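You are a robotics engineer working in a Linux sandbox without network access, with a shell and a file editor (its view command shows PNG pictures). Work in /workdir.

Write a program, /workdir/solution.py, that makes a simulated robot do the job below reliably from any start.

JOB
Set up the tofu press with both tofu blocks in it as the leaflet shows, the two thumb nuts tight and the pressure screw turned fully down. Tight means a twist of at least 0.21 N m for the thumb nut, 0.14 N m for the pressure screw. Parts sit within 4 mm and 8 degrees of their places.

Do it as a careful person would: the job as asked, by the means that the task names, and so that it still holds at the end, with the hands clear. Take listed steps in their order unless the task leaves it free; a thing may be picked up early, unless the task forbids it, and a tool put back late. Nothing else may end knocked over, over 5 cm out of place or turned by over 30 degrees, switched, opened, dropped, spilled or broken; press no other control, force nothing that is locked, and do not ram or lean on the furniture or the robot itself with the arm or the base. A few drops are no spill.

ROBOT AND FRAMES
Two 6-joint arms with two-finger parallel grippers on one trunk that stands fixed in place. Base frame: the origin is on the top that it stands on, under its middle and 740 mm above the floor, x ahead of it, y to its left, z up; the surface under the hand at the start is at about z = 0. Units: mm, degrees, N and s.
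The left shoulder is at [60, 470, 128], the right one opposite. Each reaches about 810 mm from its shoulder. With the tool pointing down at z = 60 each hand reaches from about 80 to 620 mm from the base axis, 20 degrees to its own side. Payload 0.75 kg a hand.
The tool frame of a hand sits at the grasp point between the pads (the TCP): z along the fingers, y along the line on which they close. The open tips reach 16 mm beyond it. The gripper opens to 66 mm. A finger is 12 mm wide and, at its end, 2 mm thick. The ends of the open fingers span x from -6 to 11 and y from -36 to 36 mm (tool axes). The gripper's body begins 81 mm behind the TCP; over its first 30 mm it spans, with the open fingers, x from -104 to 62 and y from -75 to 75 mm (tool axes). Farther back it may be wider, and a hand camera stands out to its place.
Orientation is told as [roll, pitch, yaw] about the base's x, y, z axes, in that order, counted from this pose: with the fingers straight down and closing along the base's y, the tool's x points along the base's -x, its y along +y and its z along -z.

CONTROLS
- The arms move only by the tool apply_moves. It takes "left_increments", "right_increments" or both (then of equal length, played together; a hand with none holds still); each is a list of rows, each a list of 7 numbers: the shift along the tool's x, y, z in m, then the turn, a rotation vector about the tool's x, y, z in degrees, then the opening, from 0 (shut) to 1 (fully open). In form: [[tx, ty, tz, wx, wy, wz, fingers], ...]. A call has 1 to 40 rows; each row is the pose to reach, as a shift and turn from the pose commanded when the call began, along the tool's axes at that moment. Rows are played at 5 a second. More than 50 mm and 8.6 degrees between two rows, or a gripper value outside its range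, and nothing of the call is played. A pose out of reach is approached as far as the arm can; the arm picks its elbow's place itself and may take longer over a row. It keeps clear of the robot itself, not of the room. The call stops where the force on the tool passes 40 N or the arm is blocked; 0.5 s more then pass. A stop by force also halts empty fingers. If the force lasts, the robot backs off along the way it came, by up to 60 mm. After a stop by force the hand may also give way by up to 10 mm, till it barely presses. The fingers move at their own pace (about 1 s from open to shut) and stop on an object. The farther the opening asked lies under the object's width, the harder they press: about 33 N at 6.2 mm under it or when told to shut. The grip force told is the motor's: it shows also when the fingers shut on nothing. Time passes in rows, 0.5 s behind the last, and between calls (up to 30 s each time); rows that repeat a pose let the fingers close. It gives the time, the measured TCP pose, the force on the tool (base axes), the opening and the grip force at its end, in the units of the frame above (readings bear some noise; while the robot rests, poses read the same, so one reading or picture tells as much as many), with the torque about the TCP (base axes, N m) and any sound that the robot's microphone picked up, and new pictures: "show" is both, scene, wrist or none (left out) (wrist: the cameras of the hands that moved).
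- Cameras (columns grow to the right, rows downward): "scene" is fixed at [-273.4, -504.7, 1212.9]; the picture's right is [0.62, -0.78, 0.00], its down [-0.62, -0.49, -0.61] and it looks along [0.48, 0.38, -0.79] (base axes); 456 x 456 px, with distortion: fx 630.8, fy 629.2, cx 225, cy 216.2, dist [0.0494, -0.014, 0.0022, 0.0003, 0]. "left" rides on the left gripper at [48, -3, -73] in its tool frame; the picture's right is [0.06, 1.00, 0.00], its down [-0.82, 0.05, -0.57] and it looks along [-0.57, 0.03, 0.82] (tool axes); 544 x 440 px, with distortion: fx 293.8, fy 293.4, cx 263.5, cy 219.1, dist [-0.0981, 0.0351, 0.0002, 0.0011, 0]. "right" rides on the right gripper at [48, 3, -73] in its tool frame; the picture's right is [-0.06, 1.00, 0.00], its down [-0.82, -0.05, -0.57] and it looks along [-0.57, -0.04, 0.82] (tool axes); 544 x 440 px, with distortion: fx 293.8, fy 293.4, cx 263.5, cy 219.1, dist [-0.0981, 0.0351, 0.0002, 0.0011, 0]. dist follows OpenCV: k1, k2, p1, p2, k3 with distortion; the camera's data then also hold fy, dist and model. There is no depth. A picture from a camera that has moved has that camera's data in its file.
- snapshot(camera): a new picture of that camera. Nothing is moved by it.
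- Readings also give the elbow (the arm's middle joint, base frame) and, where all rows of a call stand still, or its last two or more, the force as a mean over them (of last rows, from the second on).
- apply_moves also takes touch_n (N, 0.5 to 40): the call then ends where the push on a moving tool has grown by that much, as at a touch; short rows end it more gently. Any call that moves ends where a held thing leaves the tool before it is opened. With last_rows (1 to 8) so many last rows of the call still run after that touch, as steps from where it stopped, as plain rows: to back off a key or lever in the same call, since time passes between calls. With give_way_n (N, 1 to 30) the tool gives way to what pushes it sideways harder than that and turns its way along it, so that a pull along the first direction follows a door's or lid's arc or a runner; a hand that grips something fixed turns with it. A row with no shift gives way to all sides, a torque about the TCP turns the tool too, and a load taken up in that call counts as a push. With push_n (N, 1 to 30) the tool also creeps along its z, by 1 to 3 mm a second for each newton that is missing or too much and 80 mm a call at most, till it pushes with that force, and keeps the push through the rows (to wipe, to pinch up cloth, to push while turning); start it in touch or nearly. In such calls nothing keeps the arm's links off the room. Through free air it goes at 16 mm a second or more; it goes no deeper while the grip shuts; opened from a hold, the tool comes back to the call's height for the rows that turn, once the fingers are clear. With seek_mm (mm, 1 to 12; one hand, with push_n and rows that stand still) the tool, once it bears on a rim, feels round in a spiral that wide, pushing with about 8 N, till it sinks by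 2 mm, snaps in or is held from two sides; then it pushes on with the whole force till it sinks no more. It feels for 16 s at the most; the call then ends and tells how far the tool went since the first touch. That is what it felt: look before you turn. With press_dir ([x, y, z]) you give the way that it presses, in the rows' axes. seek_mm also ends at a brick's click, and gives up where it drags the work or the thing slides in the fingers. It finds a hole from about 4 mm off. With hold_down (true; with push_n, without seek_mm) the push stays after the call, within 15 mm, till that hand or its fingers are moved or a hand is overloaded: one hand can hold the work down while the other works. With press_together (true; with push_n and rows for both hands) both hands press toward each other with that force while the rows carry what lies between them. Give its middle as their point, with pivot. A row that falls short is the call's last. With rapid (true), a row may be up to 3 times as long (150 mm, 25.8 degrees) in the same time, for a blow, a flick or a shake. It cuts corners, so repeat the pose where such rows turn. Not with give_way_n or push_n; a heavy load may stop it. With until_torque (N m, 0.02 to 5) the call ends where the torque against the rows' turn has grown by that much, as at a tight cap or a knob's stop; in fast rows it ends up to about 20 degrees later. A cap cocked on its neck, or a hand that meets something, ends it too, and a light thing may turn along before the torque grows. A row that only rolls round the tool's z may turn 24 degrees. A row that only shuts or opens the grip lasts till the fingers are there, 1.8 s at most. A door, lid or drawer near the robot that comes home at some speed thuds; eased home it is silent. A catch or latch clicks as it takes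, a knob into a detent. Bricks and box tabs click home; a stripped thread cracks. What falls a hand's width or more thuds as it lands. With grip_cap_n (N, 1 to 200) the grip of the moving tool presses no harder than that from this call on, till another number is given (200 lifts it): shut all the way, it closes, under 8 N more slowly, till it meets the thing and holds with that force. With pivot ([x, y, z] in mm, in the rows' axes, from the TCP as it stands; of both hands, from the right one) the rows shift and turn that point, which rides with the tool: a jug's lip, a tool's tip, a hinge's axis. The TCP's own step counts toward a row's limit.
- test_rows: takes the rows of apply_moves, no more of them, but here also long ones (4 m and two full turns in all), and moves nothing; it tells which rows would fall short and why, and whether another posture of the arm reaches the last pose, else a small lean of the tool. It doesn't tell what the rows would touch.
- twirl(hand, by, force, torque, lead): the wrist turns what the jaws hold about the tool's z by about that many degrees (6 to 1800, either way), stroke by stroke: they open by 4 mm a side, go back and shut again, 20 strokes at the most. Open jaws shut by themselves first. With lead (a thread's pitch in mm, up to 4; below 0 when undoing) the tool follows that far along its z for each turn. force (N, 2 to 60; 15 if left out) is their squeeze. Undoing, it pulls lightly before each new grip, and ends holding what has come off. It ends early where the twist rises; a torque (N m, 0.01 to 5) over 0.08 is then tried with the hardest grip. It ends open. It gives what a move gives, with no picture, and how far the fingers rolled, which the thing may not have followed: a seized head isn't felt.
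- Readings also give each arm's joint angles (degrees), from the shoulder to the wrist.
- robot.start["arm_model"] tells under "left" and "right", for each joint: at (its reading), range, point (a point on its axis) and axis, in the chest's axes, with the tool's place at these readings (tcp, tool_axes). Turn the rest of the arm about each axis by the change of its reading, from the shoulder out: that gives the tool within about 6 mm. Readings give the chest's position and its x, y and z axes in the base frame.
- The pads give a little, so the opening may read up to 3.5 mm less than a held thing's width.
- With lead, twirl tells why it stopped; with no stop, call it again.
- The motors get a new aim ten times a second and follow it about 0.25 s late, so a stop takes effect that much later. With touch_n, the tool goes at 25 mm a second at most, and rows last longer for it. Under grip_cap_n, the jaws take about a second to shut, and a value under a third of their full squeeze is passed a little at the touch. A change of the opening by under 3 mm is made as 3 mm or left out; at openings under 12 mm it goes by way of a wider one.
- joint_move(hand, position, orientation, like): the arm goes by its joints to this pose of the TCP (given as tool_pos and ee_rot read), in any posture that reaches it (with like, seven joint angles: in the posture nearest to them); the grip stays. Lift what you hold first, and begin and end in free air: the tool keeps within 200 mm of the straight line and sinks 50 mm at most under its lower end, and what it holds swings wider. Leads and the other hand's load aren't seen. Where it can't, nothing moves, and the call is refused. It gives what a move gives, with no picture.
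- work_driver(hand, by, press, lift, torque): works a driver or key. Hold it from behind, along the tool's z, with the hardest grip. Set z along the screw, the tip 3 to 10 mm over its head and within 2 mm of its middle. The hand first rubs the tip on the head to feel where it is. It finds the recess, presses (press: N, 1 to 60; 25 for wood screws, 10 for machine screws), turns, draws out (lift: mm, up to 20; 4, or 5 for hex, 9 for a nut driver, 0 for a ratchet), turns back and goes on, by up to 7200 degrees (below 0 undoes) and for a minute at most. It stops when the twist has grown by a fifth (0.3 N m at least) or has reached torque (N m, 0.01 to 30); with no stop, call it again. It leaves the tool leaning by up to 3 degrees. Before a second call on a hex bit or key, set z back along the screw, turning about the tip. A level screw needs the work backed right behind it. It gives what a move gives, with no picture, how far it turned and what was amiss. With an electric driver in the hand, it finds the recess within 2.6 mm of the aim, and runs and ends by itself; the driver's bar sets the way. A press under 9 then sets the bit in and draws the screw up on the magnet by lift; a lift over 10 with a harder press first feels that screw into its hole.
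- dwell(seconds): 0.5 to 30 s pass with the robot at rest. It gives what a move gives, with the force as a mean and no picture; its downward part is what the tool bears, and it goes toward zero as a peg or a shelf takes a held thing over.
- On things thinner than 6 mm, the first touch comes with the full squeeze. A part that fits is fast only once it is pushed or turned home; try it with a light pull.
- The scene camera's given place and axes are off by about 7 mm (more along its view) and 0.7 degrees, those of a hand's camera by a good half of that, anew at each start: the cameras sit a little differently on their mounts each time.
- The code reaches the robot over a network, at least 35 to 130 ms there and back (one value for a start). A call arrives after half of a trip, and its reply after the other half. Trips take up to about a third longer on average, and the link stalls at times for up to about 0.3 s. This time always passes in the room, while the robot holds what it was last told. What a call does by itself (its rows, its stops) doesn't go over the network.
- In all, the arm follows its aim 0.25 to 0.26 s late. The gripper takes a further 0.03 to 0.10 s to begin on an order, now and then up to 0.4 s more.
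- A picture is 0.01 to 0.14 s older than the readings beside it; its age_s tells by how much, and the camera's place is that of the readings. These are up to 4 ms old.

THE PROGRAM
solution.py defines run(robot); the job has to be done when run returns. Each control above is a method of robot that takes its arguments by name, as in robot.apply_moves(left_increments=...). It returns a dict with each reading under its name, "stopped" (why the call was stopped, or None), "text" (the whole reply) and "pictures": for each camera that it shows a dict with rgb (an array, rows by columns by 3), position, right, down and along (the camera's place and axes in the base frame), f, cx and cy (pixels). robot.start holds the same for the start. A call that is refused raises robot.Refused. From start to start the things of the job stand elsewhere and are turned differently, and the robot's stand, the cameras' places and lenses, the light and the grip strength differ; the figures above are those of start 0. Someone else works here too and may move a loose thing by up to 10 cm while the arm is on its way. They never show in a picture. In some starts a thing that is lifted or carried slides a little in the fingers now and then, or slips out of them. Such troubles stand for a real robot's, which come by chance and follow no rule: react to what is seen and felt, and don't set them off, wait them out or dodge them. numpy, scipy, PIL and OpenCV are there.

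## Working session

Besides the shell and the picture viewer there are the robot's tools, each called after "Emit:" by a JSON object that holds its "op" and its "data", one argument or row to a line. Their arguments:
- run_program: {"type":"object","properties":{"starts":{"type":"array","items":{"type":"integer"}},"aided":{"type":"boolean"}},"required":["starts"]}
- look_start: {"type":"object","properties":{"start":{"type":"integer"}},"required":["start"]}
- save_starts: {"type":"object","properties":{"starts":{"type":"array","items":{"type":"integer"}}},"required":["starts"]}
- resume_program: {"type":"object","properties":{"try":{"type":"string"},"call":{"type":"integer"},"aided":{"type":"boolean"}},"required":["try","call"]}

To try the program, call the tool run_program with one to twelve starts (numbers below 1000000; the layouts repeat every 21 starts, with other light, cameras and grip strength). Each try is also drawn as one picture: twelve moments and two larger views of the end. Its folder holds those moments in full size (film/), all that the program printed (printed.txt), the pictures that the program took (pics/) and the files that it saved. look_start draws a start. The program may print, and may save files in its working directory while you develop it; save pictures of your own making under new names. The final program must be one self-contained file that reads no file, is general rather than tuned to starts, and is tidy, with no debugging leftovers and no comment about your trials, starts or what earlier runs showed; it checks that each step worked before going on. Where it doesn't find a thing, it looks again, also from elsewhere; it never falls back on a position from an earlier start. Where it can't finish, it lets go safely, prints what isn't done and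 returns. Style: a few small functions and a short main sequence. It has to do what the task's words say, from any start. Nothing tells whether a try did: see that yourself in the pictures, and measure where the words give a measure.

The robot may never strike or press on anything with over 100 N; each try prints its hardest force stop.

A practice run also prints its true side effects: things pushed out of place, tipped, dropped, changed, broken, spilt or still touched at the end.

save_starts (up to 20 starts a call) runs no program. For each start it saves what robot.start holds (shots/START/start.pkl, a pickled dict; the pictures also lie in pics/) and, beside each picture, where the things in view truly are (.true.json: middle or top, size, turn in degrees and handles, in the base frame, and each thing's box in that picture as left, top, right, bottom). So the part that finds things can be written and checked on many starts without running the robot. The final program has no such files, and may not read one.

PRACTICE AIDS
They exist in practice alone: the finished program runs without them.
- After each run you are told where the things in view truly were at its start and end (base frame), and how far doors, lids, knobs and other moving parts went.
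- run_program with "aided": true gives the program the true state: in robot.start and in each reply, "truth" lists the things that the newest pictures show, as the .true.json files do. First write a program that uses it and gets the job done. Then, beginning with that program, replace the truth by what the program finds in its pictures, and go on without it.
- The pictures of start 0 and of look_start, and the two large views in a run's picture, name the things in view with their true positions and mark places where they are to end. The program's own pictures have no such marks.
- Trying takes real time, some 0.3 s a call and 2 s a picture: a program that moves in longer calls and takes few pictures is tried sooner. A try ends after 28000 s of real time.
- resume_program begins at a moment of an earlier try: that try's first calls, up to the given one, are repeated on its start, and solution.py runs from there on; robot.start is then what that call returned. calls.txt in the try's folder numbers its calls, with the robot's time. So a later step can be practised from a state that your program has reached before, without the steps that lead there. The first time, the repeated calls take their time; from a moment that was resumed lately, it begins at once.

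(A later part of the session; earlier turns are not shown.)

```bash
cd /workdir && cat src/d_skills.py
```

```text
# ---------------------------------------------------------------- getting about and looking

def finger_points(opening):
    sections = np.array([[-2.4, 7.4, 2.5, TIP], [-14, 14, 16, -15], [-22, 18, 28, -50]])
    cuts = np.concatenate([np.linspace(a, b, 7) for a, b in zip(sections, sections[1:])])
    return np.array([[x, side * (opening / 2 + y), z] for *xs, thick, z in cuts
                     for x in np.linspace(*xs, 4) for y in (0, thick) for side in (1, -1)])


def clearance(arm, tool, opening, skip=()):
    """Room between the hand at this pose, with what it holds, and all that is known."""
    fingers, body = apply(tool, finger_points(opening)), apply(tool, HAND.points[::8])
    room = [norm(np.r_[fingers, body][:, :2], axis=1).min() - 20, body[:, 2].min() - 15, fingers[:, 2].min() - 4]
    if arm.held:
        fingers = np.r_[fingers, apply(tool @ arm.held.local(), arm.held.shape.points)]
    for part in arm.belief.parts:
        if part.known and part is not arm.held and part not in skip:
            into = inv(part.pose()) @ tool
            room += [part.shape.distance(apply(inv(part.pose()), fingers)).min(),
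                     HAND.distance(apply(inv(into), part.shape.points)).min()]
    return min(room)


def overreach(tool):
    """How far the hand gets into the back of the bench, where the leaflet leans."""
    x, y, z = apply(tool, np.r_[finger_points(FULL), HAND.points]).T
    return max(np.minimum(x - z / 2 - 490, y + 250).max(), 0)


def raised(pose, height):
    return twist(z=max(height - pose[2, 3], 0)) @ pose


def travel(arm, goal, lowest=110.):
    """Goes to goal, passing over whatever stands in between."""
    start, step = arm.pose(), 25. if arm.held else 45.
    if norm((goal - start)[:2, 3]) < 30 and norm(between(start, goal)[3:]) < 20:
        return arm.move(goal, step=step)
    for height in np.arange(lowest, 280, 20):
        up, over = raised(start, height), raised(goal, height)
        path = arm.line(arm.aim(up), arm.aim(over), 45)
        if all(clearance(arm, arm.chain(joints)[-1], arm.opening) > 16 for joints in path[1:-1]):
            break
    arm.move(up, over, goal, step=step)


def viewpoint(arm, spot, height, roll=0.):
    """A pose from which the camera sees the spot, leaning no more than the reach demands."""
    way = heading(np.subtract(spot, arm.shoulder[:2]))
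    for lean in range(0, 61, 6):
        pose = (twist(*spot, rz=way) @ twist(ry=-lean) @ twist(z=height, rz=roll)
                @ DOWN @ twist(x=.17 * height))
        if arm.reaches(pose, 560):
            break
    return pose


def see(arm, *parts):
    """Takes a picture; tells for each part if it is about where it was thought to be."""
    view = arm.look()
    return [part.known and observe(arm, view, part) for part in parts]


# Nothing else looks like the base, while many a dark patch looks like the screw.
BENEFIT = {BASE: .14, SCREW: -.04}


def best_find(finds):
    return max(finds, key=lambda find: find.rating + find.rest.credit)


def believe(arm, view, part, find, least):
    """Takes a find for the part if it is rated well enough and its edges fit."""
    if find.rating + BENEFIT.get(part.shape, 0) > least:
        part.put(find.pose, slack=find.rest.slack)
        if not observe(arm, view, part):
            part.anchor = None
    return part.known


def spot(arm, view, part, middle, least, close=False):
    """Searches a picture for a part; gives a place that is worth a closer look if it can't be sure."""
    def allowed(grid):
        trunk, shoulder, aside = (norm(grid - at, axis=1) for at in (0, arm.shoulder[:2], middle))
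        free = (trunk > 70) & (shoulder > 115) & (shoulder < 720) & (aside < (70 if close else 330))
        for other in arm.belief.parts:
            if other.known and other is not arm.held and {part.shape, other.shape} != {SCREW, HOLDER}:
                level = np.full(len(grid), apply(other.pose(), other.shape.spots)[:, 2].mean())
                free &= (other.shape.distance(apply(inv(other.pose()), np.c_[grid, level])) > 7) | (part.shape is BASE)
        return free

    rests = RESTS.get(part.shape, [Rest(twist(z=4))])
    find = best_find(search(arm, view, part.shape, rest, middle, allowed) for rest in rests)
    if part.shape is BASE and part.lost_at is not None and (inv(part.lost_at) @ find.pose)[0, 0] < 0:
        find = find._replace(pose=find.pose @ twist(rz=180))
    whole = view.free[view.cells(apply(inv(arm.camera()) @ find.pose, part.shape.points))].mean() > .8
    if (whole or close) and believe(arm, view, part, find, least):
        return None
    return find.pose[:2, 3] if find.rating + BENEFIT.get(part.shape, 0) > .6 else None


def look_closely(arm, part, hint, roll, least):
    poses = [viewpoint(arm, hint, height, roll) for height in (260, 230, 190, 150, 120)]
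    safe = [pose for pose in poses if arm.reaches(pose) and not overreach(pose)]
    roomy = [pose for pose in safe if clearance(arm, pose, FULL) > 25 and part.shape is not BASE]
    if safe:
        travel(arm, (safe[:2] + roomy)[-1], 200)
        spot(arm, arm.look(), part, hint, least, close=True)


def locate(arm, wanted, places, others=()):
    """Looks from one place after another till the wanted part is found, noting others on the way."""
    places = places if wanted.lost_at is None else [wanted.lost_at[:2, 3], *places]
    arm.grip = FULL
    for least, roll, height in ((.72, 0, 260), (.69, 60, 200), (.66, -60, 230)):
        for middle in places:
            travel(arm, viewpoint(arm, middle, height, roll), 200)
            view, hints = arm.look(), {}
            for part in sorted(dict.fromkeys([wanted, *others]), key=lambda part: not part.known):
                if part.anchor is None:
                    hints[part] = spot(arm, view, part, middle, 1 if part is wanted and part.shape is SCREW else .73)
                elif not part.carrier:
                    observe(arm, view, part)
            if hints.get(wanted) is not None:
                look_closely(arm, wanted, hints[wanted], roll, least)
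            if wanted.known:
                return
    raise Failed(f'the {wanted.name} is nowhere to be seen')


def park(arm):
    travel(arm, twist(260, .9 * arm.shoulder[1], 260) @ DOWN, 200)


# ---------------------------------------------------------------- taking and placing

def from_above(depth, x=0., sides=(0,), turns=(0, 180)):
    """Grasps with the fingertips at this height of the part."""
    return [twist(rz=turn) @ twist(x, side, depth + TIP) @ DOWN for turn in turns for side in sides]


def by_head(slants):
    """Grasps of the screw's head from behind, the camera on the side of the shaft."""
    return Grip([twist(rz=turn) @ twist(ry=-slant) @ DOWN @ twist(-2, 0, 7.5 - TIP)
                 for slant in slants for turn in range(0, 360, 9)], 38, 52, room=3)


def by_shaft(pose):
    """Grasps of a lying screw's shaft that go so deep that it may be level or lean on its tip."""
    tips = twist(*apply(pose, -33 * UP)[:2], pose[2, 3] - 16, rz=heading(pose[:, 2]))
    return Grip([inv(pose) @ tips @ twist(ry=lean) @ DOWN @ twist(z=-TIP, rz=roll)
                 for lean in (-16, -8, 0, 8) for roll in (0, 180)], 9.5, 24, short=11)


ROUND = range(0, 360, 15)
# Wobble is how far a part may turn as the fingers shut; slack, how it may slide in them later;
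# room, the least that the hand needs around it; short, how far from the grasp it may be held up;
# push, how hard the fingers may come down on it.
Grip = namedtuple('Grip', 'grasps width opening play force wobble slack room short push',
                  defaults=[3, 200, .6, (2.5, .5, 2.5, 2, 4, 2), -25, 5, 11])
GRIPS = {
    PAN: Grip(from_above(10.5, -25, (40.5, -40.5)), 2, 18, 1.2, wobble=.9, slack=(2.5, .3, 2.5, .5, 1, .5)),
    MOLD: Grip(from_above(48, 0, (32.75, -32.75)), 4.5, 20, wobble=1.8),
    TOFU: Grip(from_above(29, 1), 49, 66, 5, 3.3, wobble=1.8, push=4.4),
    PLATE: Grip(from_above(16, 2, turns=(90, 270)), 25.5, 40),
    BAR: Grip(from_above(8.5), 32, 45),
    WASHER: Grip(from_above(-1.5, 2, turns=(-12, 0, 12, 168, 180, 192)), 24, 36),
    NUT: Grip(from_above(8.7, 2, turns=range(15, 360, 30)), 28, 44),
    SCREW: by_head((35, 55))}
STEEPLY = by_head((35, 55, 65, 75))
UPENDED = Grip([twist(z=-36, rz=turn) @ twist(ry=-slant) @ twist(z=-9) for slant in (45, 55) for turn in ROUND],
               9.5, 24, room=3)


class Cramped(Failed):
    """There is no room for the hand."""


def ease(arm, tool, opening, skip=(), least=-25):
    """Rates a pose of the tool by the room around it and by how little the wrist has to roll."""
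    if not arm.reaches(tool, 603):
        return -np.inf
    room = min(8, *(clearance(arm, tool @ twist(z=-back), opening, skip) for back in (0, 50)))
    room -= overreach(tool) / 5
    *_, forearm, bend, wrist = arm.aim(tool)
    return room - (abs(forearm) + abs(wrist)) / 90 - max(35 - bend, 0) / 8 if room > least else -np.inf


def best_of(arm, choices):
    """Among choices of a rating, a pose of the tool and an option, the best option that the robot allows."""
    for rating, tool, option in sorted(choices, key=lambda choice: -choice[0]):
        if np.isfinite(rating) and arm.allows(tool @ twist(z=4)):
            return option
    raise Cramped(f'the {arm.side} arm has no way to reach there')


def grips(arm):
    return abs(arm.opening - arm.hold.width + .5) < arm.hold.play


def squeeze(arm, force):
    arm.fingers(0, grip_cap_n=float(force))
    arm.fingers(0)


def pinch(arm, part, hold):
    """Shuts the fingers on a part; tofu is held firmly enough once it has given by 6 mm."""
    arm.hold = hold
    squeeze(arm, hold.force)
    if part.shape is TOFU and grips(arm) and arm.opening > 49.1:
        squeeze(arm, hold.force * (1 + (arm.opening - 48) / 6))
    if not grips(arm):
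        raise Failed(f'the fingers shut to {arm.opening:.0f} mm on the {part.name}')


def reach_for(arm, part, grasp, hold):
    """Comes up to the part, looking twice on the way, and shuts the fingers on it."""
    others = [other for other in arm.belief.parts if other is not part and other.known
              and norm((other.pose() - part.pose())[:2, 3]) < 110]
    for back, arm.grip in ((62, FULL), (26, hold.opening + 6)):
        expected = part.pose()
        travel(arm, expected @ grasp @ twist(z=-back))
        shown = see(arm, part, *others)[0]
        shift, turn = np.split(between(expected, part.pose()), 2)
        if not shown or norm(shift) > 12 or norm(turn) > 20:
            part.lose()
            raise Failed(f'the {part.name} is no longer there')
    goal, arm.grip = part.pose() @ grasp, hold.opening
    part.missed_with.append(goal[:3, 1])
    arrived = arm.glide(goal, way=goal[:3, 2], hardest=hold.push)
    if not arrived and norm(between(arm.pose(), goal)[:3]) > hold.short:
        raise Failed(f'the fingers could not get round the {part.name}')
    pinch(arm, part, hold)
    part.missed_with.pop()


def take(arm, part, *holds):
    def choice(hold, grasp):
        tool = part.pose() @ grasp
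        upright = 8 * grasp[2, 2] ** 2 - 8 * abs(tool[2, 1])
        missed = sum(4 * (tool[:3, 1] @ way) ** 4 for way in part.missed_with)
        return ease(arm, tool, hold.opening, [part], hold.room) + upright - missed, tool, (hold, grasp)

    hold, grasp = best_of(arm, [choice(hold, grasp) for hold in holds for grasp in hold.grasps])
    try:
        reach_for(arm, part, grasp, hold)
    except Failed:
        if part.known and not part.carrier:
            part.lose()
        raise
    x, _, z, _, pitch, _ = between(arm.pose(), part.pose() @ grasp)
    part.put(twist(x, 0, z, ry=pitch) @ inv(grasp), (.4, .2, .3, *[hold.wobble] * 3), arm, hold.slack)
    arm.held, part.taken_with = part, arm.pose()
    arm.move(twist(z=40) @ arm.pose(), step=15)
    check_held(arm)


def check_held(arm, *marks):
    """Looks at the held part; tells if any of these other parts is seen too."""
    *shown, held = see(arm, *marks, arm.held)
    if not (held and grips(arm)):
        raise Failed(f'the {arm.held.name} is not seen in the fingers')
    return any(shown)


def release(arm):
    part, arm.held = arm.held, None
    part.put(part.pose())
    arm.fingers(max(arm.hold.width + 10, 16))
    arm.fingers(arm.grip)


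def put_back(arm):
    """Sets a held part down where it was taken, to be looked for anew."""
    part = arm.held
    if part is None:
        return
    if grips(arm) or arm.opening > arm.hold.width:
        travel(arm, twist(z=30) @ part.taken_with)
        arm.glide(part.taken_with)
    release(arm)
    part.lose()
    arm.move(twist(z=50) @ arm.pose(), step=15, free=False)


def lay_handily(arm, screw, spots):
    """Lays an awkward or upended screw on one of these free spots, turned so that its head is easy to take."""
    def choice(tool):
        head = tool @ screw.local()
        taking = twist(*head[:3, 3], rz=heading(head[:, 2])) @ twist(ry=35) @ DOWN @ twist(z=-9)
        return ease(arm, tool, arm.hold.opening) + max(ease(arm, taking, STEEPLY.opening), -20), tool, tool

    if screw.pose()[2, 2] < -.9:
        take(arm, screw, UPENDED)
        grasp = inv(screw.local())
        lying = twist(ry=102) @ twist(rz=-heading(grasp[:, 2])) @ grasp
    else:
        take(arm, screw, STEEPLY, by_shaft(screw.pose()))
        lying = twist(*-screw.pose()[:3, 3]) @ arm.pose()
    screw.taken_with = best_of(arm, [choice(twist(*spot, 25, rz=turn) @ lying) for spot in spots for turn in ROUND])
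    put_back(arm)


# Marks are the parts to steer by, the base first. The seat is a pose on the carrier;
# entry is the height over it at which the rim is met.
Place = namedtuple('Place', 'marks carrier seat entry')


def seated(place):
    return place.carrier.pose() @ place.seat


def seek_on_press(arm, part, place):
    """Looks for a lost part on the press itself: on its seat, on the rim over that, or on the bed's edge."""
    def allowed(nearest, grid):
        twins = [other.pose()[:2, 3] for other in arm.belief.parts if other.known and other.shape is part.shape]
        aside = norm(grid - middle, axis=1)
        return np.all([aside >= nearest, aside < 120] + [norm(grid - at, axis=1) > 15 for at in twins], 0)

    middle, seat = place.marks[0].pose()[:2, 3], seated(place)[2, 3]
    rests = [(Rest(twist(z=z), slack=(4, 4, 3, 3, 3, 5)), partial(allowed, nearest))
             for z, nearest in ((seat, 0), (seat + place.entry, 0), (BED, 55))]
    for roll in (0, 80, -60):
        travel(arm, viewpoint(arm, middle, 230, roll), 200)
        view = arm.look()
        find = best_find(search(arm, view, part.shape, rest, middle, where) for rest, where in rests)
        if believe(arm, view, part, find, .66):
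            return
    raise Failed(f'the {part.name} is nowhere to be seen')


def height_of(part, place):
    return (part.pose() - seated(place))[2, 3]


def over(arm, place, height):
    """The tool pose that holds the part at this height over its seat."""
    return twist(z=height) @ seated(place) @ inv(arm.held.local())


def best_way_round(arm, place):
    """Turns the seat so that the hand has room and its camera faces the marks."""
    def choice(turned):
        tool = over(arm, turned, place.entry + 10)
        blind = max(apply(inv(tool), place.marks[0].pose()[:3, 3])[0], 0) / 15
        wound = max(arm.aim(tool)[5] + 20, 0) / 10 * (arm.held.shape in TURNING)
        return ease(arm, tool, arm.opening) - (blind + wound) * (tool[2, 2] < -.9), tool, turned

    turns = ROUND if arm.held.shape in (WASHER, NUT, SCREW) else (0, 180)
    return best_of(arm, [choice(place._replace(seat=place.seat @ twist(rz=turn))) for turn in turns])


def lower(arm, place, height, trims=0):
    """Lowers the held part toward this height over its seat and tells how high it then is."""
    goal, foot = over(arm, place, height), apply(arm.held.local(), UP * arm.held.shape.points[:, 2].min())
    arm.glide(goal, foot)
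    for _ in range(trims):
        if norm(arm.miss(goal, foot)[:2]) > .8:
            arm.steer(goal, foot, -UP, 0)
    return height_of(arm.held, place)


def line_up(arm, place):
    """Brings the held part just over the rim, looking twice on the way."""
    place.marks[0].loosen(.2)
    aslant = over(arm, place, 0)[2, 2] > -.9
    travel(arm, over(arm, place, place.entry + 38) @ twist(z=-15 * aslant, ry=28 * aslant))
    if not check_held(arm, *place.marks):
        arm.move(twist(z=70) @ arm.pose())
        arm.move(arm.pose() @ twist(y=np.copysign(60, arm.held.local()[1, 3])))
        if not check_held(arm, *place.marks):
            place.marks[0].lose()
            raise Failed(f'the {place.carrier.name} is not where it was')
        travel(arm, over(arm, place, place.entry + 38))
    arm.move(over(arm, place, place.entry + 22))
    lower(arm, place, place.entry + 6)
    check_held(arm, *place.marks)


def attempts(arm, place):
    """Lines the held part up again and again, feeling around its place after the first tries."""
    place = best_way_round(arm, place)
    for aside in (0, 0, 1.5, 1.5):
        aimed = place._replace(seat=place.seat @ twist(*aside * unit(RANDOM.normal(size=2))))
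        line_up(arm, aimed)
        yield place, aimed
        arm.held.loosen(1)
        arm.move(twist(z=20) @ arm.pose(), free=False)
    name = arm.held.name
    put_back(arm)
    raise Failed(f'the {name} does not go in')


def centre_mold(arm, place):
    """Shifts the mold back to the middle of the base by the plate that is held inside it."""
    (base, mold), aim = place.marks, over(arm, place, 4)
    for _ in range(6):
        off = (mold.pose() - base.pose())[:2, 3]
        if norm(off) < 1.6:
            return
        aim = twist(*-unit(off) * min(norm(off), 3)) @ aim
        arm.move(aim, free=False)
        mold.loosen(1)
        check_held(arm, base, mold)


def insert(arm, place, drop=0.):
    """Lowers the held part past the rim and lets it go at this height over its seat."""
    for place, aimed in attempts(arm, place):
        if lower(arm, aimed, place.entry - 6) > place.entry - 2.5:
            continue
        if arm.held.shape is PLATE:
            centre_mold(arm, place)
        lower(arm, place, drop, 2)
        if arm.held.shape is not TOFU:  # down in the mold, its edges can't be told from the other block's
            see(arm, arm.held)
        if height_of(arm.held, place) < (place.entry + drop) / 2:
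            release(arm)
            arm.move(arm.pose() @ twist(z=-45), step=20, free=False)
            return place


def offset(arm, part, place, least):
    """Looks how far the part is off its seat."""
    place.marks[0].loosen(.2)
    free = np.array([.3, .3, 1, .3, .3, 1]) if part.shape in TURNING else np.ones(6)
    part.put(place.seat, free * (1.5, 1.5, .7, .3, .3, 1.5), place.carrier, 3 * free)
    arm.fingers(FULL)
    for back in (0, 50):
        if back:
            arm.move(arm.pose() @ twist(z=-back))
        if see(arm, *place.marks, part)[-1] > least:
            return between(seated(place), part.pose())
    part.lose()
    raise Failed(f'the {part.name} is not in its place')


TOLERANCES = {TOFU: (9, 12, 20), MOLD: (2.2, 3.5, 3), NUT: (3, 1.5, 3), SCREW: (3, 1.5, 3)}


def confirm(arm, part, place, least=0.):
    """Makes sure that the part sits right; least is how plainly it has to show."""
    aside, above, askew = TOLERANCES.get(part.shape, (3, 3.5, 3))
    off = offset(arm, part, place, least)
    if norm(off[:2]) > aside or off[2] > above or norm(off[3:5]) > askew:
        raise Failed(f'the {part.name} does not sit right')
    if part.shape is TOFU:
        part.put(place.seat, np.ones(6), place.carrier)
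    part.slack = np.array([1, 1, .1, .1, .1, 1]) * (1.5 if part.shape in (MOLD, TOFU, PLATE) else .3)


def fell_home(arm, part, place):
    """Tells if a part that was lost over its seat has dropped into it."""
    if part.known or part.lost_at is None or norm((part.lost_at - seated(place))[:2, 3]) > 40:
        return False
    travel(arm, viewpoint(arm, seated(place)[:2, 3], 230), 200)
    try:
        confirm(arm, part, place, .72)
    except Failed:
        return False
    return True


# ---------------------------------------------------------------- threads

STROKE, RUBBING = 160, .09
FIRM = {NUT: .33, SCREW: .46}
TURNING = {NUT: Grip(from_above(2.5, turns=ROUND), 28, 48, force=16),
           SCREW: Grip(from_above(-6, turns=ROUND), 38, 58, force=16)}


def start_nut(arm, place):
    """Sets the held nut on its stud, turns it, and lets go once it withstands a light pull."""
    for place, aimed in attempts(arm, place):
        lower(arm, aimed, place.entry - 7)
        arm.roll(STROKE, until_torque=.15)
        before = arm.pose()
        arm.move(twist(z=7) @ before, free=False)
        if (arm.pose() - before)[2, 3] < 3:
            arm.move(before, free=False)
            release(arm)
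            arm.move(twist(z=25) @ arm.pose(), free=False)
            return


def regrip(arm, part, place, hard):
    """Takes the nut or screw anew with the wrist wound back: lightly on the wrist's axis, or hard with mid pad."""
    hold, height = TURNING[part.shape], height_of(part, place)
    arm.grip, grasp = hold.opening, hold.grasps[0]
    upright = seated(place) @ twist(z=height + 22) @ grasp
    arm.move(upright @ twist(rz=heading((inv(upright) @ arm.pose())[:, 0])), free=False)
    arm.roll(-STROKE / 2 if hard else -STROKE)
    place.marks[0].loosen(.3)
    part.put(twist(z=height) @ place.seat, (.4, .4, 2, .3, .3, 15), place.carrier, (1, 1, 4, 1, 1, 1))
    if not see(arm, *place.marks, part)[-1]:
        raise Failed(f'the {part.name} is not seen on its thread')
    axis = twist(*part.pose()[:3, 3] + UP * grasp[2, 3]) @ DOWN
    goal = axis @ twist(rz=heading((inv(axis) @ arm.pose())[:, 0])) @ twist(x=-1.7 * hard)
    if not arm.glide(goal) and arm.miss(goal, ORIGIN)[2] < -5:
        raise Failed(f'the fingers could not get round the {part.name}')
    pinch(arm, part, hold._replace(force=200) if hard else hold)


def strain(arm, firm):
    """Turns on in small steps till the twist is firm or the pads slide off; gives the most that was borne."""
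    most = 0.
    for _ in range(32):
        most = max(most, arm.roll(arm.command[5] + 1.5)[arm.side + '_moment'][2] - RUBBING)
        if most > firm or arm.opening < arm.hold.width - 2.5:
            break
    return most


def tighten(arm, part, place, torque):
    """Turns a nut or screw down, stroke by stroke, until it is on its seat and has borne this torque."""
    hold, firm, snug, borne = TURNING[part.shape], FIRM[part.shape], False, [0]
    tools = seated(place) @ twist(z=height_of(part, place) + 22) @ hold.grasps
    travel(arm, best_of(arm, [(ease(arm, tool, hold.opening, [part]), tool, tool) for tool in tools]))
    for _ in range(20):
        regrip(arm, part, place, snug)
        if snug:
            borne.append(strain(arm, firm))
            snug = borne[-1] > .12
        else:
            snug = bool(arm.roll(STROKE - 10, 24 if height_of(part, place) > 2.5 else 10, until_torque=.12)['stopped'])
        arm.fingers(hold.opening)
        if borne[-1] > firm or min(borne[-3:]) > torque + .04:
            arm.move(twist(z=40) @ arm.pose(), step=20, free=False)
            confirm(arm, part, place)
            print(f'The {part.name} is down and has borne {borne[-1]:.2f} N m.')
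            return
    raise Failed(f'the {part.name} does not get tight')
```

```bash
cd /workdir && cat src/e_job.py && wc src/*.py
```

```text
# ---------------------------------------------------------------- the job

MIDDLE = ((300, 30), (230, -20), (380, 60))
TRAYS = {'left': ((350, 320), (430, 300), (260, 320), (350, 200), (350, 430)),
         'right': ((350, -270), (450, -250), (230, -230), (400, -370), (420, -140), (150, -200))}
POST_GOALS = np.array([[147., -10], [330.7, -20]])


class Bench:
    def __init__(self, robot):
        belief = Belief()
        self.left, self.right = Arm(robot, 'left', belief), Arm(robot, 'right', belief)
        self.base, self.pan, self.mold, self.plate, self.bar, self.screw, self.holder = (
            Part(belief, *kind) for kind in (
                ('base', BASE), ('drip pan', PAN), ('mold', MOLD), ('pressing plate', PLATE),
                ('cross bar', BAR), ('pressure screw', SCREW), ('screw holder', HOLDER)))
        self.tofus, self.washers, self.nuts = (
            [Part(belief, *kind), Part(belief, *kind)] for kind in (
                ('tofu block', TOFU), ('washer', WASHER), ('thumb nut', NUT)))
        self.working = None
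        self.stock = {self.left: [self.pan, self.mold, *self.tofus],
                      self.right: [self.plate, self.bar, *self.washers, *self.nuts, self.screw, self.holder]}


def study_base(arm, base, rolls):
    """Looks at the base from several sides, which also teaches the arm's errors."""
    locate(arm, base, MIDDLE)
    for roll in rolls:
        travel(arm, viewpoint(arm, base.pose()[:2, 3], 215, roll), 200)
        check_base(arm, base)


def check_base(arm, base):
    if not see(arm, base)[0]:
        base.lose()
        raise Failed('the base is not where it was')


def posts_of(base):
    posts = apply(base.pose(), np.array([[-POST, 0, 0], [POST, 0, 0]]))[:, :2]
    return min(posts, posts[::-1], key=lambda pair: norm(pair - POST_GOALS, axis=1).sum())


def drag_post(arm, base, which):
    post = posts_of(base)[which]
    way = heading((post + POST_GOALS[which]) / 2 - arm.shoulder[:2])
    lean = twist(z=84, rz=way) @ twist(ry=-22) @ DOWN @ twist(-2, 0, -8)
    travel(arm, twist(*post, 95) @ lean, 200)
    check_base(arm, base)
    post = posts_of(base)[which]
    arm.grip = 40
    arm.move(twist(*post, 75) @ lean)
    arm.move(twist(*post, 14) @ lean, step=20)
    arm.glide(twist(*post) @ lean)
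    squeeze(arm, 200)
    if arm.opening > 9:
        goal, extra = twist(*POST_GOALS[which]) @ lean, np.zeros(6)
        for _ in range(6):
            arm.move(goal, step=12, free=False, extra=extra)
            if norm((arm.pose() - goal)[:2, 3]) < 3:
                break
            extra += .75 * (arm.aim(goal) - arm.joints)
        arm.move(arm.pose(), free=False)
    arm.fingers(40)
    arm.fingers(FULL)
    base.put(twist(*((arm.pose() @ inv(lean))[:2, 3] - post) / 2) @ base.pose())
    base.lose()
    arm.move(twist(z=100) @ arm.pose())
    locate(arm, base, MIDDLE)


def draw_base_near(arm, base, tolerance):
    """Drags the base by its posts to where both arms reach it from above."""
    which = 0
    for _ in range(10):
        misses = norm(posts_of(base) - POST_GOALS, axis=1)
        if misses.max() < tolerance:
            return
        which = which if misses[which] > 6 else 1 - which
        drag_post(arm, base, which)
        which = 1 - which
    raise Failed('the base could not be drawn within reach')


def turn_to(bench, arm):
    """Makes this arm the one that works at the base, with the other one out of its way."""
    if not (bench.base.known and bench.working):
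        bench.working = None
        for one in (bench.right, bench.left):
            put_back(one)
        park(bench.right)
        study_base(bench.left, bench.base, (70, -50))
        if bench.bar.carrier is not bench.base:
            draw_base_near(bench.left, bench.base, 35 if bench.pan.carrier is bench.base else 9)
        bench.working = bench.left
    if bench.working is not arm:
        park(bench.working)
        study_base(arm, bench.base, (0, 80, -60))
        bench.working = arm


def fetch(bench, arm, part, place, hold=None):
    if not part.known:
        try:
            locate(arm, part, TRAYS[arm.side] + MIDDLE, bench.stock[arm])
        except Failed:
            seek_on_press(arm, part, place)
    if arm.held is not part:
        take(arm, part, hold or GRIPS[part.shape])


def fetch_screw(bench, arm, place):
    """Takes the screw by its head, laying it somewhere else first if the hand has no room for that."""
    put_back(arm)
    if bench.screw.known:
        bench.screw.lose()
    try:
        fetch(bench, arm, bench.screw, place)
    except Cramped:
        lay_handily(arm, bench.screw, [part.taken_with[:2, 3] for part in (bench.plate, bench.bar)])
        fetch(bench, arm, bench.screw, place, STEEPLY)


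def stack(bench, arm, part, place, drop=0.):
    turn_to(bench, arm)
    if not fell_home(arm, part, place):
        fetch(bench, arm, part, place)
        confirm(arm, part, insert(arm, place, drop))


def fasten(bench, part, place, torque):
    arm = bench.right
    turn_to(bench, arm)
    if not part.known or part is arm.held or norm((part.pose() - seated(place))[:2, 3]) > 5:
        if part.shape is NUT:
            fetch(bench, arm, part, place)
            start_nut(arm, place)
        else:
            fetch_screw(bench, arm, place)
            insert(arm, place, 7)
    tighten(arm, part, place, torque)


def steps(b):
    """The steps of the leaflet, each with its name."""
    on_base, in_mold = partial(Place, [b.base], b.base), partial(Place, [b.base, b.mold], b.mold)
    on_stud, on_bar = (partial(Place, [b.base, b.bar], carrier) for carrier in (b.base, b.bar))
    left, right = partial(stack, b, b.left), partial(stack, b, b.right)
    return [
        ('base', lambda: turn_to(b, b.left)),
        ('drip pan', lambda: left(b.pan, on_base(twist(z=BED), 9))),
        ('mold', lambda: left(b.mold, on_base(twist(z=BED + PAN_FLOOR), 15))),
        ('first tofu block', lambda: left(b.tofus[0], in_mold(twist(26, 0, MOLD_FLOOR), 54), 10)),
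        ('second tofu block', lambda: left(b.tofus[1], in_mold(twist(-26, 0, MOLD_FLOOR), 54), 10)),
        ('pressing plate', lambda: right(b.plate, in_mold(twist(z=MOLD_FLOOR + 40), 14))),
        ('cross bar', lambda: right(b.bar, on_base(twist(z=SHOULDER), 28.5))),
        ('first washer', lambda: right(b.washers[0], on_stud(twist(POST, 0, SHOULDER + 16.6), 12.5), 4)),
        ('second washer', lambda: right(b.washers[1], on_stud(twist(-POST, 0, SHOULDER + 16.6), 12.5), 4)),
        ('first nut', lambda: fasten(b, b.nuts[0], on_bar(twist(POST, 0, 20), 8.5), .21)),
        ('second nut', lambda: fasten(b, b.nuts[1], on_bar(twist(-POST, 0, 20), 8.5), .21)),
        ('pressure screw', lambda: fasten(b, b.screw, on_bar(twist(z=42.5), 23), .14)),
    ]


def recover(arm):
    """Gets the hand clear, keeping a part only if it is still seen in the fingers."""
    if arm.held is None:
        arm.fingers(arm.opening + 12)
    if arm.pose()[2, 3] < 220:
        arm.move(twist(z=50) @ arm.pose(), step=15)
    if arm.held and not (grips(arm) and see(arm, arm.held)[0]):
        put_back(arm)


def review(bench):
    """Takes a fresh look at the press as far as it stands."""
    arm, base = bench.working, bench.base
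    if arm and arm.held is None and base.known:
        arm.grip = FULL
        travel(arm, viewpoint(arm, base.pose()[:2, 3], 230), 200)
        base.loosen(1)
        check_base(arm, base)
        see(arm, bench.mold, bench.bar)


def succeeds(name, action, *arguments):
    try:
        action(*arguments)
    except Failed as why:
        print(f'{name}: {why}')
        return False
    return True


def manage(bench, name, step):
    for _ in range(7):
        if succeeds(name, step):
            return True
        for arm in (bench.left, bench.right):
            succeeds(name, recover, arm)
        succeeds(name, review, bench)
    return False


def withdraw(arm):
    put_back(arm)
    arm.fingers(FULL)
    park(arm)


def run(robot):
    bench = Bench(robot)
    to_do = steps(bench)
    while to_do and manage(bench, *to_do[0]):
        del to_do[0]
    for arm in (bench.left, bench.right):
        succeeds('withdrawing', withdraw, arm)
    print('Not done: ' + ', '.join(name for name, _ in to_do) if to_do else 'The tofu press is set up.')
  216  1359 10352 src/a_geometry.py
  309  2066 16887 src/b_vision.py
  223  1354 11228 src/c_arm.py
  533  3007 23438 src/d_skills.py
  219   915  8297 src/e_job.py
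 1500  8701 70202 total
```

```bash
cd /workdir && cat src/b_vision.py
```

```text
# ---------------------------------------------------------------- pictures

TIP, FINGER_TINT = 16.6, (.09, 0, -.18)
FINGER = np.array([[13.8, 16, -15.4], [7.4, 1.9, 16.6], [7.4, 0, 16.6],
                   [-2.4, -.1, 16.6], [-17.8, 4.2, -25.4]])


class View:
    """One picture of a wrist camera; poses are counted in the camera's axes."""

    def __init__(self, picture):
        self.image = (picture['rgb'].astype(np.float32) / 255) ** 2.2
        self.logs = np.log(cv2.GaussianBlur(picture['rgb'].astype(np.float32), (0, 0), .8) + 12)
        self.focal = np.array([picture['f'], picture.get('fy', picture['f'])])
        self.centre = np.array([picture['cx'], picture['cy']])
        self.lens = picture['dist']
        self.free = np.pad(np.ones(np.subtract(self.image.shape[:2], 8), np.uint8), 4)
        self.maps = {}

    def pixels(self, points):
        depth = np.maximum(points[..., 2], 1e-3)
        x, y = points[..., 0] / depth, points[..., 1] / depth
        r = np.minimum(x * x + y * y, 4)
        k1, k2, p1, p2, k3 = self.lens
        scale = 1 + r * (k1 + r * (k2 + r * k3)) + 2 * (p1 * y + p2 * x)
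        return np.stack([x * scale + p2 * r, y * scale + p1 * r], -1) * self.focal + self.centre

    def cells(self, points):
        pixels = np.clip(self.pixels(points) + .5, 0, np.subtract(self.free.shape[::-1], 1))
        return pixels[..., 1].astype(int), pixels[..., 0].astype(int)

    def mask_fingers(self, mount, opening):
        corners = np.r_[[FINGER[0] + [0, 70, 0]], FINGER, [1.6 * FINGER[4] - .6 * FINGER[3]]]
        outline = np.concatenate([np.linspace(a, b, 6) for a, b in zip(corners, corners[1:])])
        for side in (1, -1):
            pixels = self.pixels(apply(inv(mount), (outline + [0, opening / 2, 0]) * [1, side, 1]))
            pixels = np.r_[pixels, [[pixels[-1, 0], 2000], [pixels[0, 0], 2000]]].astype(np.int32)
            cv2.fillPoly(self.free, [pixels], 0)
            cv2.polylines(self.free, [pixels], True, 0, 7)

    def balance_colour(self):
        """Takes out the cast that the masked fingers show."""
        red, green, blue = np.median(self.logs[self.free == 0], 0)
        self.logs -= np.clip(.8 * (np.array([red, green, blue]) - green - FINGER_TINT), -.1, .1)

    def edges_within(self, reach):
        if reach not in self.maps:
            disc = cv2.getStructuringElement(cv2.MORPH_ELLIPSE, (2 * reach + 1,) * 2)
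            self.maps[reach] = (np.array([cv2.dilate(one, disc) for one in self.edges_within(0)])
                                if reach else self.edges())
        return self.maps[reach]

    def edges(self):
        """For sixteen directions, how surely such an edge runs through each pixel."""
        mean = self.logs.mean(2, keepdims=True)
        vivid = mean + 2.5 * (self.logs - mean)
        gx, gy = (cv2.Sobel(vivid, -1, *order, scale=1 / 8) for order in ((1, 0), (0, 1)))
        ways = 1j * gx - gy
        doubled, rising = (ways ** 2).mean(2), ways.mean(2)
        sure = self.free / (abs(doubled) + .025 ** 2) / (abs(doubled) + 1e-9)
        turns = np.exp(-1j * np.pi / 8 * np.arange(16)).astype(np.complex64)
        return np.uint8([255 * sure * np.maximum((doubled * turn ** 2).real, 0) ** 2
                         * ((rising * turn).real > 0) for turn in turns])

    def brightness(self, points):
        return np.median(self.logs[..., 1][self.cells(points)], 1)

    def likeness(self, colour, points, unseen=0.):
        """How well the picture has this colour at each row of points, 0 to 1."""
        cells = self.cells(points)
        red, green, blue = np.moveaxis(self.logs[cells], -1, 0)
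        off = (np.stack([green, red - green, blue - green], -1) - colour[0]) / colour[1]
        free = self.free[cells]
        return ((free / (1 + (off ** 2).sum(-1) / 6)).sum(1) + .75 * unseen) / (free.sum(1) + .75)

    def rate(self, sight, poses, reach, samples=150):
        """How well edges and colour fit the sight at each of these poses, 0 to 1."""
        thinned = slice(None, None, len(sight.points) // samples + 1)
        points = apply(poses, sight.points[thinned])
        ahead = sight.tangents[thinned] @ poses[:, :3, :3].swapaxes(1, 2)
        way = ahead[..., :2] * points[..., 2:] - points[..., :2] * ahead[..., 2:]
        bins = np.rint(np.arctan2(way[..., 1], way[..., 0]) * 8 / np.pi).astype(int)
        cells, maps = self.cells(points), self.edges_within(reach)
        edges = np.maximum(maps[(bins % 16, *cells)], maps[((bins + 8) % 16, *cells)] * sight.doubts[thinned])
        free = self.free[cells]
        count = .85 * free.sum(1) + .15 * free.shape[1] + 1
        likeness = self.likeness(sight.colour, apply(poses, sight.spots), .6)
        return .7 * (edges * free).sum(1) / 255 / count + .3 * likeness

    def polish(self, shape, pose, spread, covers=()):
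        """The best rating and pose near this pose; spread is a covariance of the search."""
        root = np.linalg.cholesky(spread + 1e-6 * np.eye(6)).T
        scale, best = self.focal[0] / norm(pose[:3, 3]), np.zeros(6)
        blur = np.sqrt(np.trace(spread[:3, :3])) * scale / 3
        for width in (1, .5, .25, .15, .08):
            steps = best + RANDOM.normal(size=(300, 6)) * width * (np.arange(300) > 0)[:, None]
            sight = shape.seen_from(pose @ twist(*best @ root), covers)
            ratings = self.rate(sight, pose @ twists(steps @ root), int(min(blur * width, 6)))
            best = steps[(ratings - .003 * (steps ** 2).sum(1)).argmax()]
        pose = pose @ twist(*best @ root)
        return self.rate(shape.seen_from(pose, covers), pose[None], 1 + int(1.6 * shape.blur * scale))[0], pose

    def edge_offsets(self, pixels, normals, doubts, reach):
        """Distance along each normal to the nearest clear edge, and that edge's contrast."""
        steps = np.arange(-reach - 1, reach + 1.01, .5)
        line = pixels[:, None] + steps[:, None] * normals[:, None]
        profile = sum(cv2.remap(self.image, np.float32(line + k * normals[:, None, ::-1] * [1, -1]),
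                                None, cv2.INTER_CUBIC, borderMode=cv2.BORDER_REPLICATE)
                      for k in (-1, 0, 1))
        change = profile[:, 2:] - profile[:, :-2]
        slope = norm(change, axis=2) * np.where(change.sum(2) > 0, 1, doubts[:, None] ** 2)
        before, peak, after, steps = slope[:, :-2], slope[:, 1:-1], slope[:, 2:], steps[2:-2]
        contrast = peak / (norm(profile[:, 2:-2], axis=2) + .1) * ((peak >= before) & (peak > after))
        best = (np.sqrt(contrast) * np.exp(-(steps / reach) ** 2)).argmax(1)
        before, peak, after, contrast = (a[np.arange(len(best)), best]
                                         for a in (before, peak, after, contrast))
        fine = (before - after) / np.minimum(before - 2 * peak + after, -1e-9)
        return steps[best] + np.clip(fine, -1, 1) / 4, contrast

    def fit(self, edges, blur, pose, expected, spread, reaches=(4, 3, 3, 3)):
        """Draws edges (points, tangents, doubts) onto those of the picture, starting at pose.

        Gives the pose, the edges' information matrix and gradient there, and the share that fits.
        """
        (points, tangents, doubts), stiffness = edges, inv(spread)
        noise = np.hypot(.3, blur * self.focal[0] / apply(pose, points)[:, 2])
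        for reach in reaches:
            pixels = self.pixels(apply(pose, points))
            normals = unit(self.pixels(apply(pose, points + .1 * tangents)) - pixels)[:, ::-1] * [1, -1]
            offsets, contrast = self.edge_offsets(pixels, normals, doubts, reach)
            moved = self.pixels(apply(pose @ twists(.01 * np.eye(6)), points))
            slopes = ((moved - pixels) * normals).sum(-1).T / .01
            clear = np.minimum(contrast / .08, 1) ** 2
            step, pull = np.zeros(6), stiffness @ between(pose, expected)
            for width in np.linspace(reach / 2, 0, 5):
                weights = clear / (1 + ((offsets - slopes @ step) / (noise + width)) ** 2)
                weighted = slopes.T * weights / noise ** 2 / (1 + weights.sum() / 20)
                step = np.linalg.solve(weighted @ slopes + stiffness, weighted @ offsets + pull)
            pose, offsets = pose @ twist(*step), offsets - slopes @ step
        return pose, weighted @ slopes, weighted @ offsets, np.mean(clear * (abs(offsets) < noise + .7))

    def find_mount(self, given, opening):
        """The camera's true place on the hand, from the outline of the open fingers."""
        pieces = [(np.linspace(.92 * FINGER[a] + .08 * FINGER[b], FINGER[b], 10), FINGER[b] - FINGER[a])
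                  for a, b in ((1, 0), (3, 4))]
        pieces.append((np.linspace(FINGER[2], FINGER[3], 7)[1:-1], FINGER[3] - FINGER[2]))
        points = np.concatenate([line for line, _ in pieces]) + [0, opening / 2, 0]
        tangents = unit(np.concatenate([0 * line + way for line, way in pieces]))
        points, tangents = (np.r_[a, a * [1, -1, 1]] for a in (points, tangents))
        shifts = np.array(list(product(range(-10, 11), range(-10, 11), range(-20, 21, 2))))
        placed = apply(inv(given), points) + shifts[:, None]
        outward = np.cross(placed.mean(0), tangents @ given[:3, :3])
        outward *= np.repeat([1, -1, -1, -1, 1, 1], [10, 10, 5] * 2)[:, None]
        inner, outer = (self.logs.mean(2)[self.cells(placed + s * .8 * unit(outward))] for s in (-1, 1))
        best = shifts[abs(np.clip(outer - inner, -.5, .5).sum(1)).argmax()]
        spread = np.diag(np.repeat([5., .2], 3) ** 2)
        edges = points, tangents, np.ones(len(points))
        return inv(self.fit(edges, .05, twist(*best) @ inv(given), inv(given), spread, (6, 3, 2))[0])


# ---------------------------------------------------------------- what is known

Match = namedtuple('Match', 'share rating points fit plain', defaults=[0])
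Find = namedtuple('Find', 'rating pose rest')


class Belief:
    """A Kalman filter over the small errors of the arms and of the parts' poses."""

    def __init__(self):
        self.mean, self.spread, self.parts = np.zeros(0), np.zeros((0, 0)), []

    def add(self, sigmas):
        index = len(self.mean) + np.arange(len(sigmas))
        self.mean, self.spread = np.pad(self.mean, (0, len(index))), np.pad(self.spread, (0, len(index)))
        self.forget(index, sigmas)
        return index

    def forget(self, index, sigmas, keep=0.):
        self.mean[index] *= keep
        self.spread[index] *= keep
        self.spread[:, index] *= keep
        self.spread[index, index] += (1 - keep ** 2) * np.square(sigmas)

    def slopes(self, function, mean, index):
        """A pose as a function of the errors, and its Jacobian."""
        pose, jacobian = function(mean), np.zeros((6, len(mean)))
        for k in index:
            jacobian[:, k] = between(pose, function(mean + .01 * (np.arange(len(mean)) == k))) / .01
        return pose, jacobian

    def update(self, function, index, measured, information, gradient):
        mean = self.mean
        for _ in range(3):
            pose, jacobian = self.slopes(function, mean, index)
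            gain = self.spread @ jacobian.T @ inv(np.eye(6) + information @ jacobian @ self.spread @ jacobian.T)
            off = between(measured, pose) + jacobian @ (self.mean - mean)
            mean = self.mean + gain @ (gradient - information @ off)
        spread = self.spread - gain @ information @ jacobian @ self.spread
        self.mean, self.spread = mean, (spread + spread.T) / 2


class Part:
    """A thing of the job: lying somewhere, held by an arm, or set on another part."""

    def __init__(self, belief, name, shape):
        self.belief, self.name, self.shape = belief, name, shape
        self.index, self.anchor, self.carrier = belief.add(np.ones(6)), None, None
        self.lost_at, self.taken_with, self.missed_with = None, None, []
        belief.parts.append(self)

    def put(self, anchor, sigmas=None, carrier=None, slack=LYING):
        """Takes anchor as the pose on the carrier; slack is how it may shift there by mishap."""
        self.anchor, self.carrier, self.slack = anchor, carrier, np.array(slack, float)
        self.pivot = twist(z=TIP - 4) if isinstance(carrier, Arm) else twist(*anchor[:3, 3])
        self.belief.forget(self.index, self.slack if sigmas is None else sigmas)

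    @property
    def known(self):
        return self.anchor is not None and (not isinstance(self.carrier, Part) or self.carrier.known)

    def lose(self):
        self.lost_at, self.anchor, self.carrier = self.pose(), None, None

    def loosen(self, share):
        self.belief.spread[self.index, self.index] += (share * self.slack) ** 2

    def indices(self):
        return np.r_[self.index, self.carrier.indices()] if isinstance(self.carrier, Part) else self.index

    def local(self, mean=None):
        errors = (self.belief.mean if mean is None else mean)[self.index]
        return self.pivot @ twist(*errors) @ inv(self.pivot) @ self.anchor

    def pose(self, mean=None):
        return self.carrier.pose(mean) @ self.local(mean) if self.carrier else self.local(mean)

    def look(self):
        squeezed = self.shape is TOFU and isinstance(self.carrier, Arm)
        return tofu_shape(round(self.carrier.opening)) if squeezed else self.shape


def observe(arm, view, part):
    """Corrects the belief by the part's edges; tells how plainly it shows about where it was, 0 if not at all."""
    belief, index = arm.belief, np.r_[arm.index, part.indices()]
    covers = [(other.look(), inv(arm.camera()) @ other.pose()) for other in belief.parts
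              if other.known and other is not part]

    def relative(mean):
        return inv(arm.camera(mean)) @ part.pose(mean)

    def match_as(shape, spread):
        rating, pose = view.polish(shape, expected, 2 * spread, covers)
        sight = shape.seen_from(pose, covers)
        shown = view.free[view.cells(apply(pose, sight.points))] > 0
        if shown.sum() < 10 or rating < .48:
            return Match(0, rating, shown.sum(), None)
        *fit, share = view.fit([values[shown] for values in sight[:3]], shape.blur, pose, expected, spread)
        return Match(share, rating, shown.sum(), fit)

    def match(spread):
        lit = match_as(part.look(), spread)
        shaded = match_as(part.look().in_shade(), spread) if lit.share < .75 else lit
        return (shaded if shaded.share > max(lit.share + .1, .65) else lit)._replace(plain=lit.rating)

    expected, jacobian = belief.slopes(relative, belief.mean, index)
    spread = jacobian @ belief.spread @ jacobian.T + 1e-4 * np.eye(6)
    slack = 4 * jacobian[:, part.index] * part.slack ** 2 @ jacobian[:, part.index].T
    best = match(spread)
    if best.share < .9:
        moved = match(spread + slack)
        clear = moved.share > .6 and moved.rating > .54 and moved.points > 20
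        if clear and moved.share + moved.rating > best.share + best.rating + .1 + 4 / moved.points:
            best = moved
            part.loosen(2)
    if best.share <= .5:
        return 0
    belief.update(relative, index, *best.fit)
    return best.plain


def search(arm, view, shape, rest, middle, allowed):
    """The best rating and pose of a shape that rests in this way around middle, where allowed."""
    into, step = inv(arm.camera()), max(2.5, shape.radius / 9)
    grid = np.array(list(product(np.arange(-260, 260, step), repeat=2))) + middle
    near = into @ twists(np.c_[grid, np.zeros((len(grid), 4))]) @ rest.pose
    spots, halo = apply(near, shape.spots), near[:, None, :3, 3] + np.pad(ring(rest.halo), ((0, 0), (0, 1)))
    stands_out = not rest.halo or view.brightness(halo) > view.brightness(spots) + .4
    grid = grid[allowed(grid) & stands_out & (view.likeness(shape.colour, spots) > .17)]
    reach = int(step * view.focal[0] / norm(apply(into, np.r_[middle, 0])) * .6 + .5)
    seeds = []
    for turn in rest.turns:
        poses = np.tile(twist(rz=turn) @ rest.pose, (len(grid), 1, 1))
        poses[:, :2, 3] += grid
        poses = into @ poses
        poses = poses[view.likeness(shape.colour, apply(poses, shape.spots)) > .25]
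        if len(poses):
            ratings = np.concatenate([view.rate(shape.seen_from(some[len(some) // 2]), some, min(reach, 8), 60)
                                      for some in np.array_split(poses, len(poses) // 1500 + 1)])
            seeds += [(ratings[k], poses[k]) for k in np.argsort(-ratings)[:200 // len(rest.turns)]]
    picks = []
    for _, pose in sorted(seeds, key=lambda seed: -seed[0]):
        if all(norm(between(pose, other)) > 4 * step for other in picks) and len(picks) < 8:
            picks.append(pose)
    spread = np.diag(np.square(rest.slack)) * (step / 5) ** 2
    rating, pose = max((view.polish(shape, pose, spread) for pose in picks),
                       key=lambda found: found[0], default=(0, np.eye(4)))
    return Find(rating, inv(into) @ pose, rest)
```

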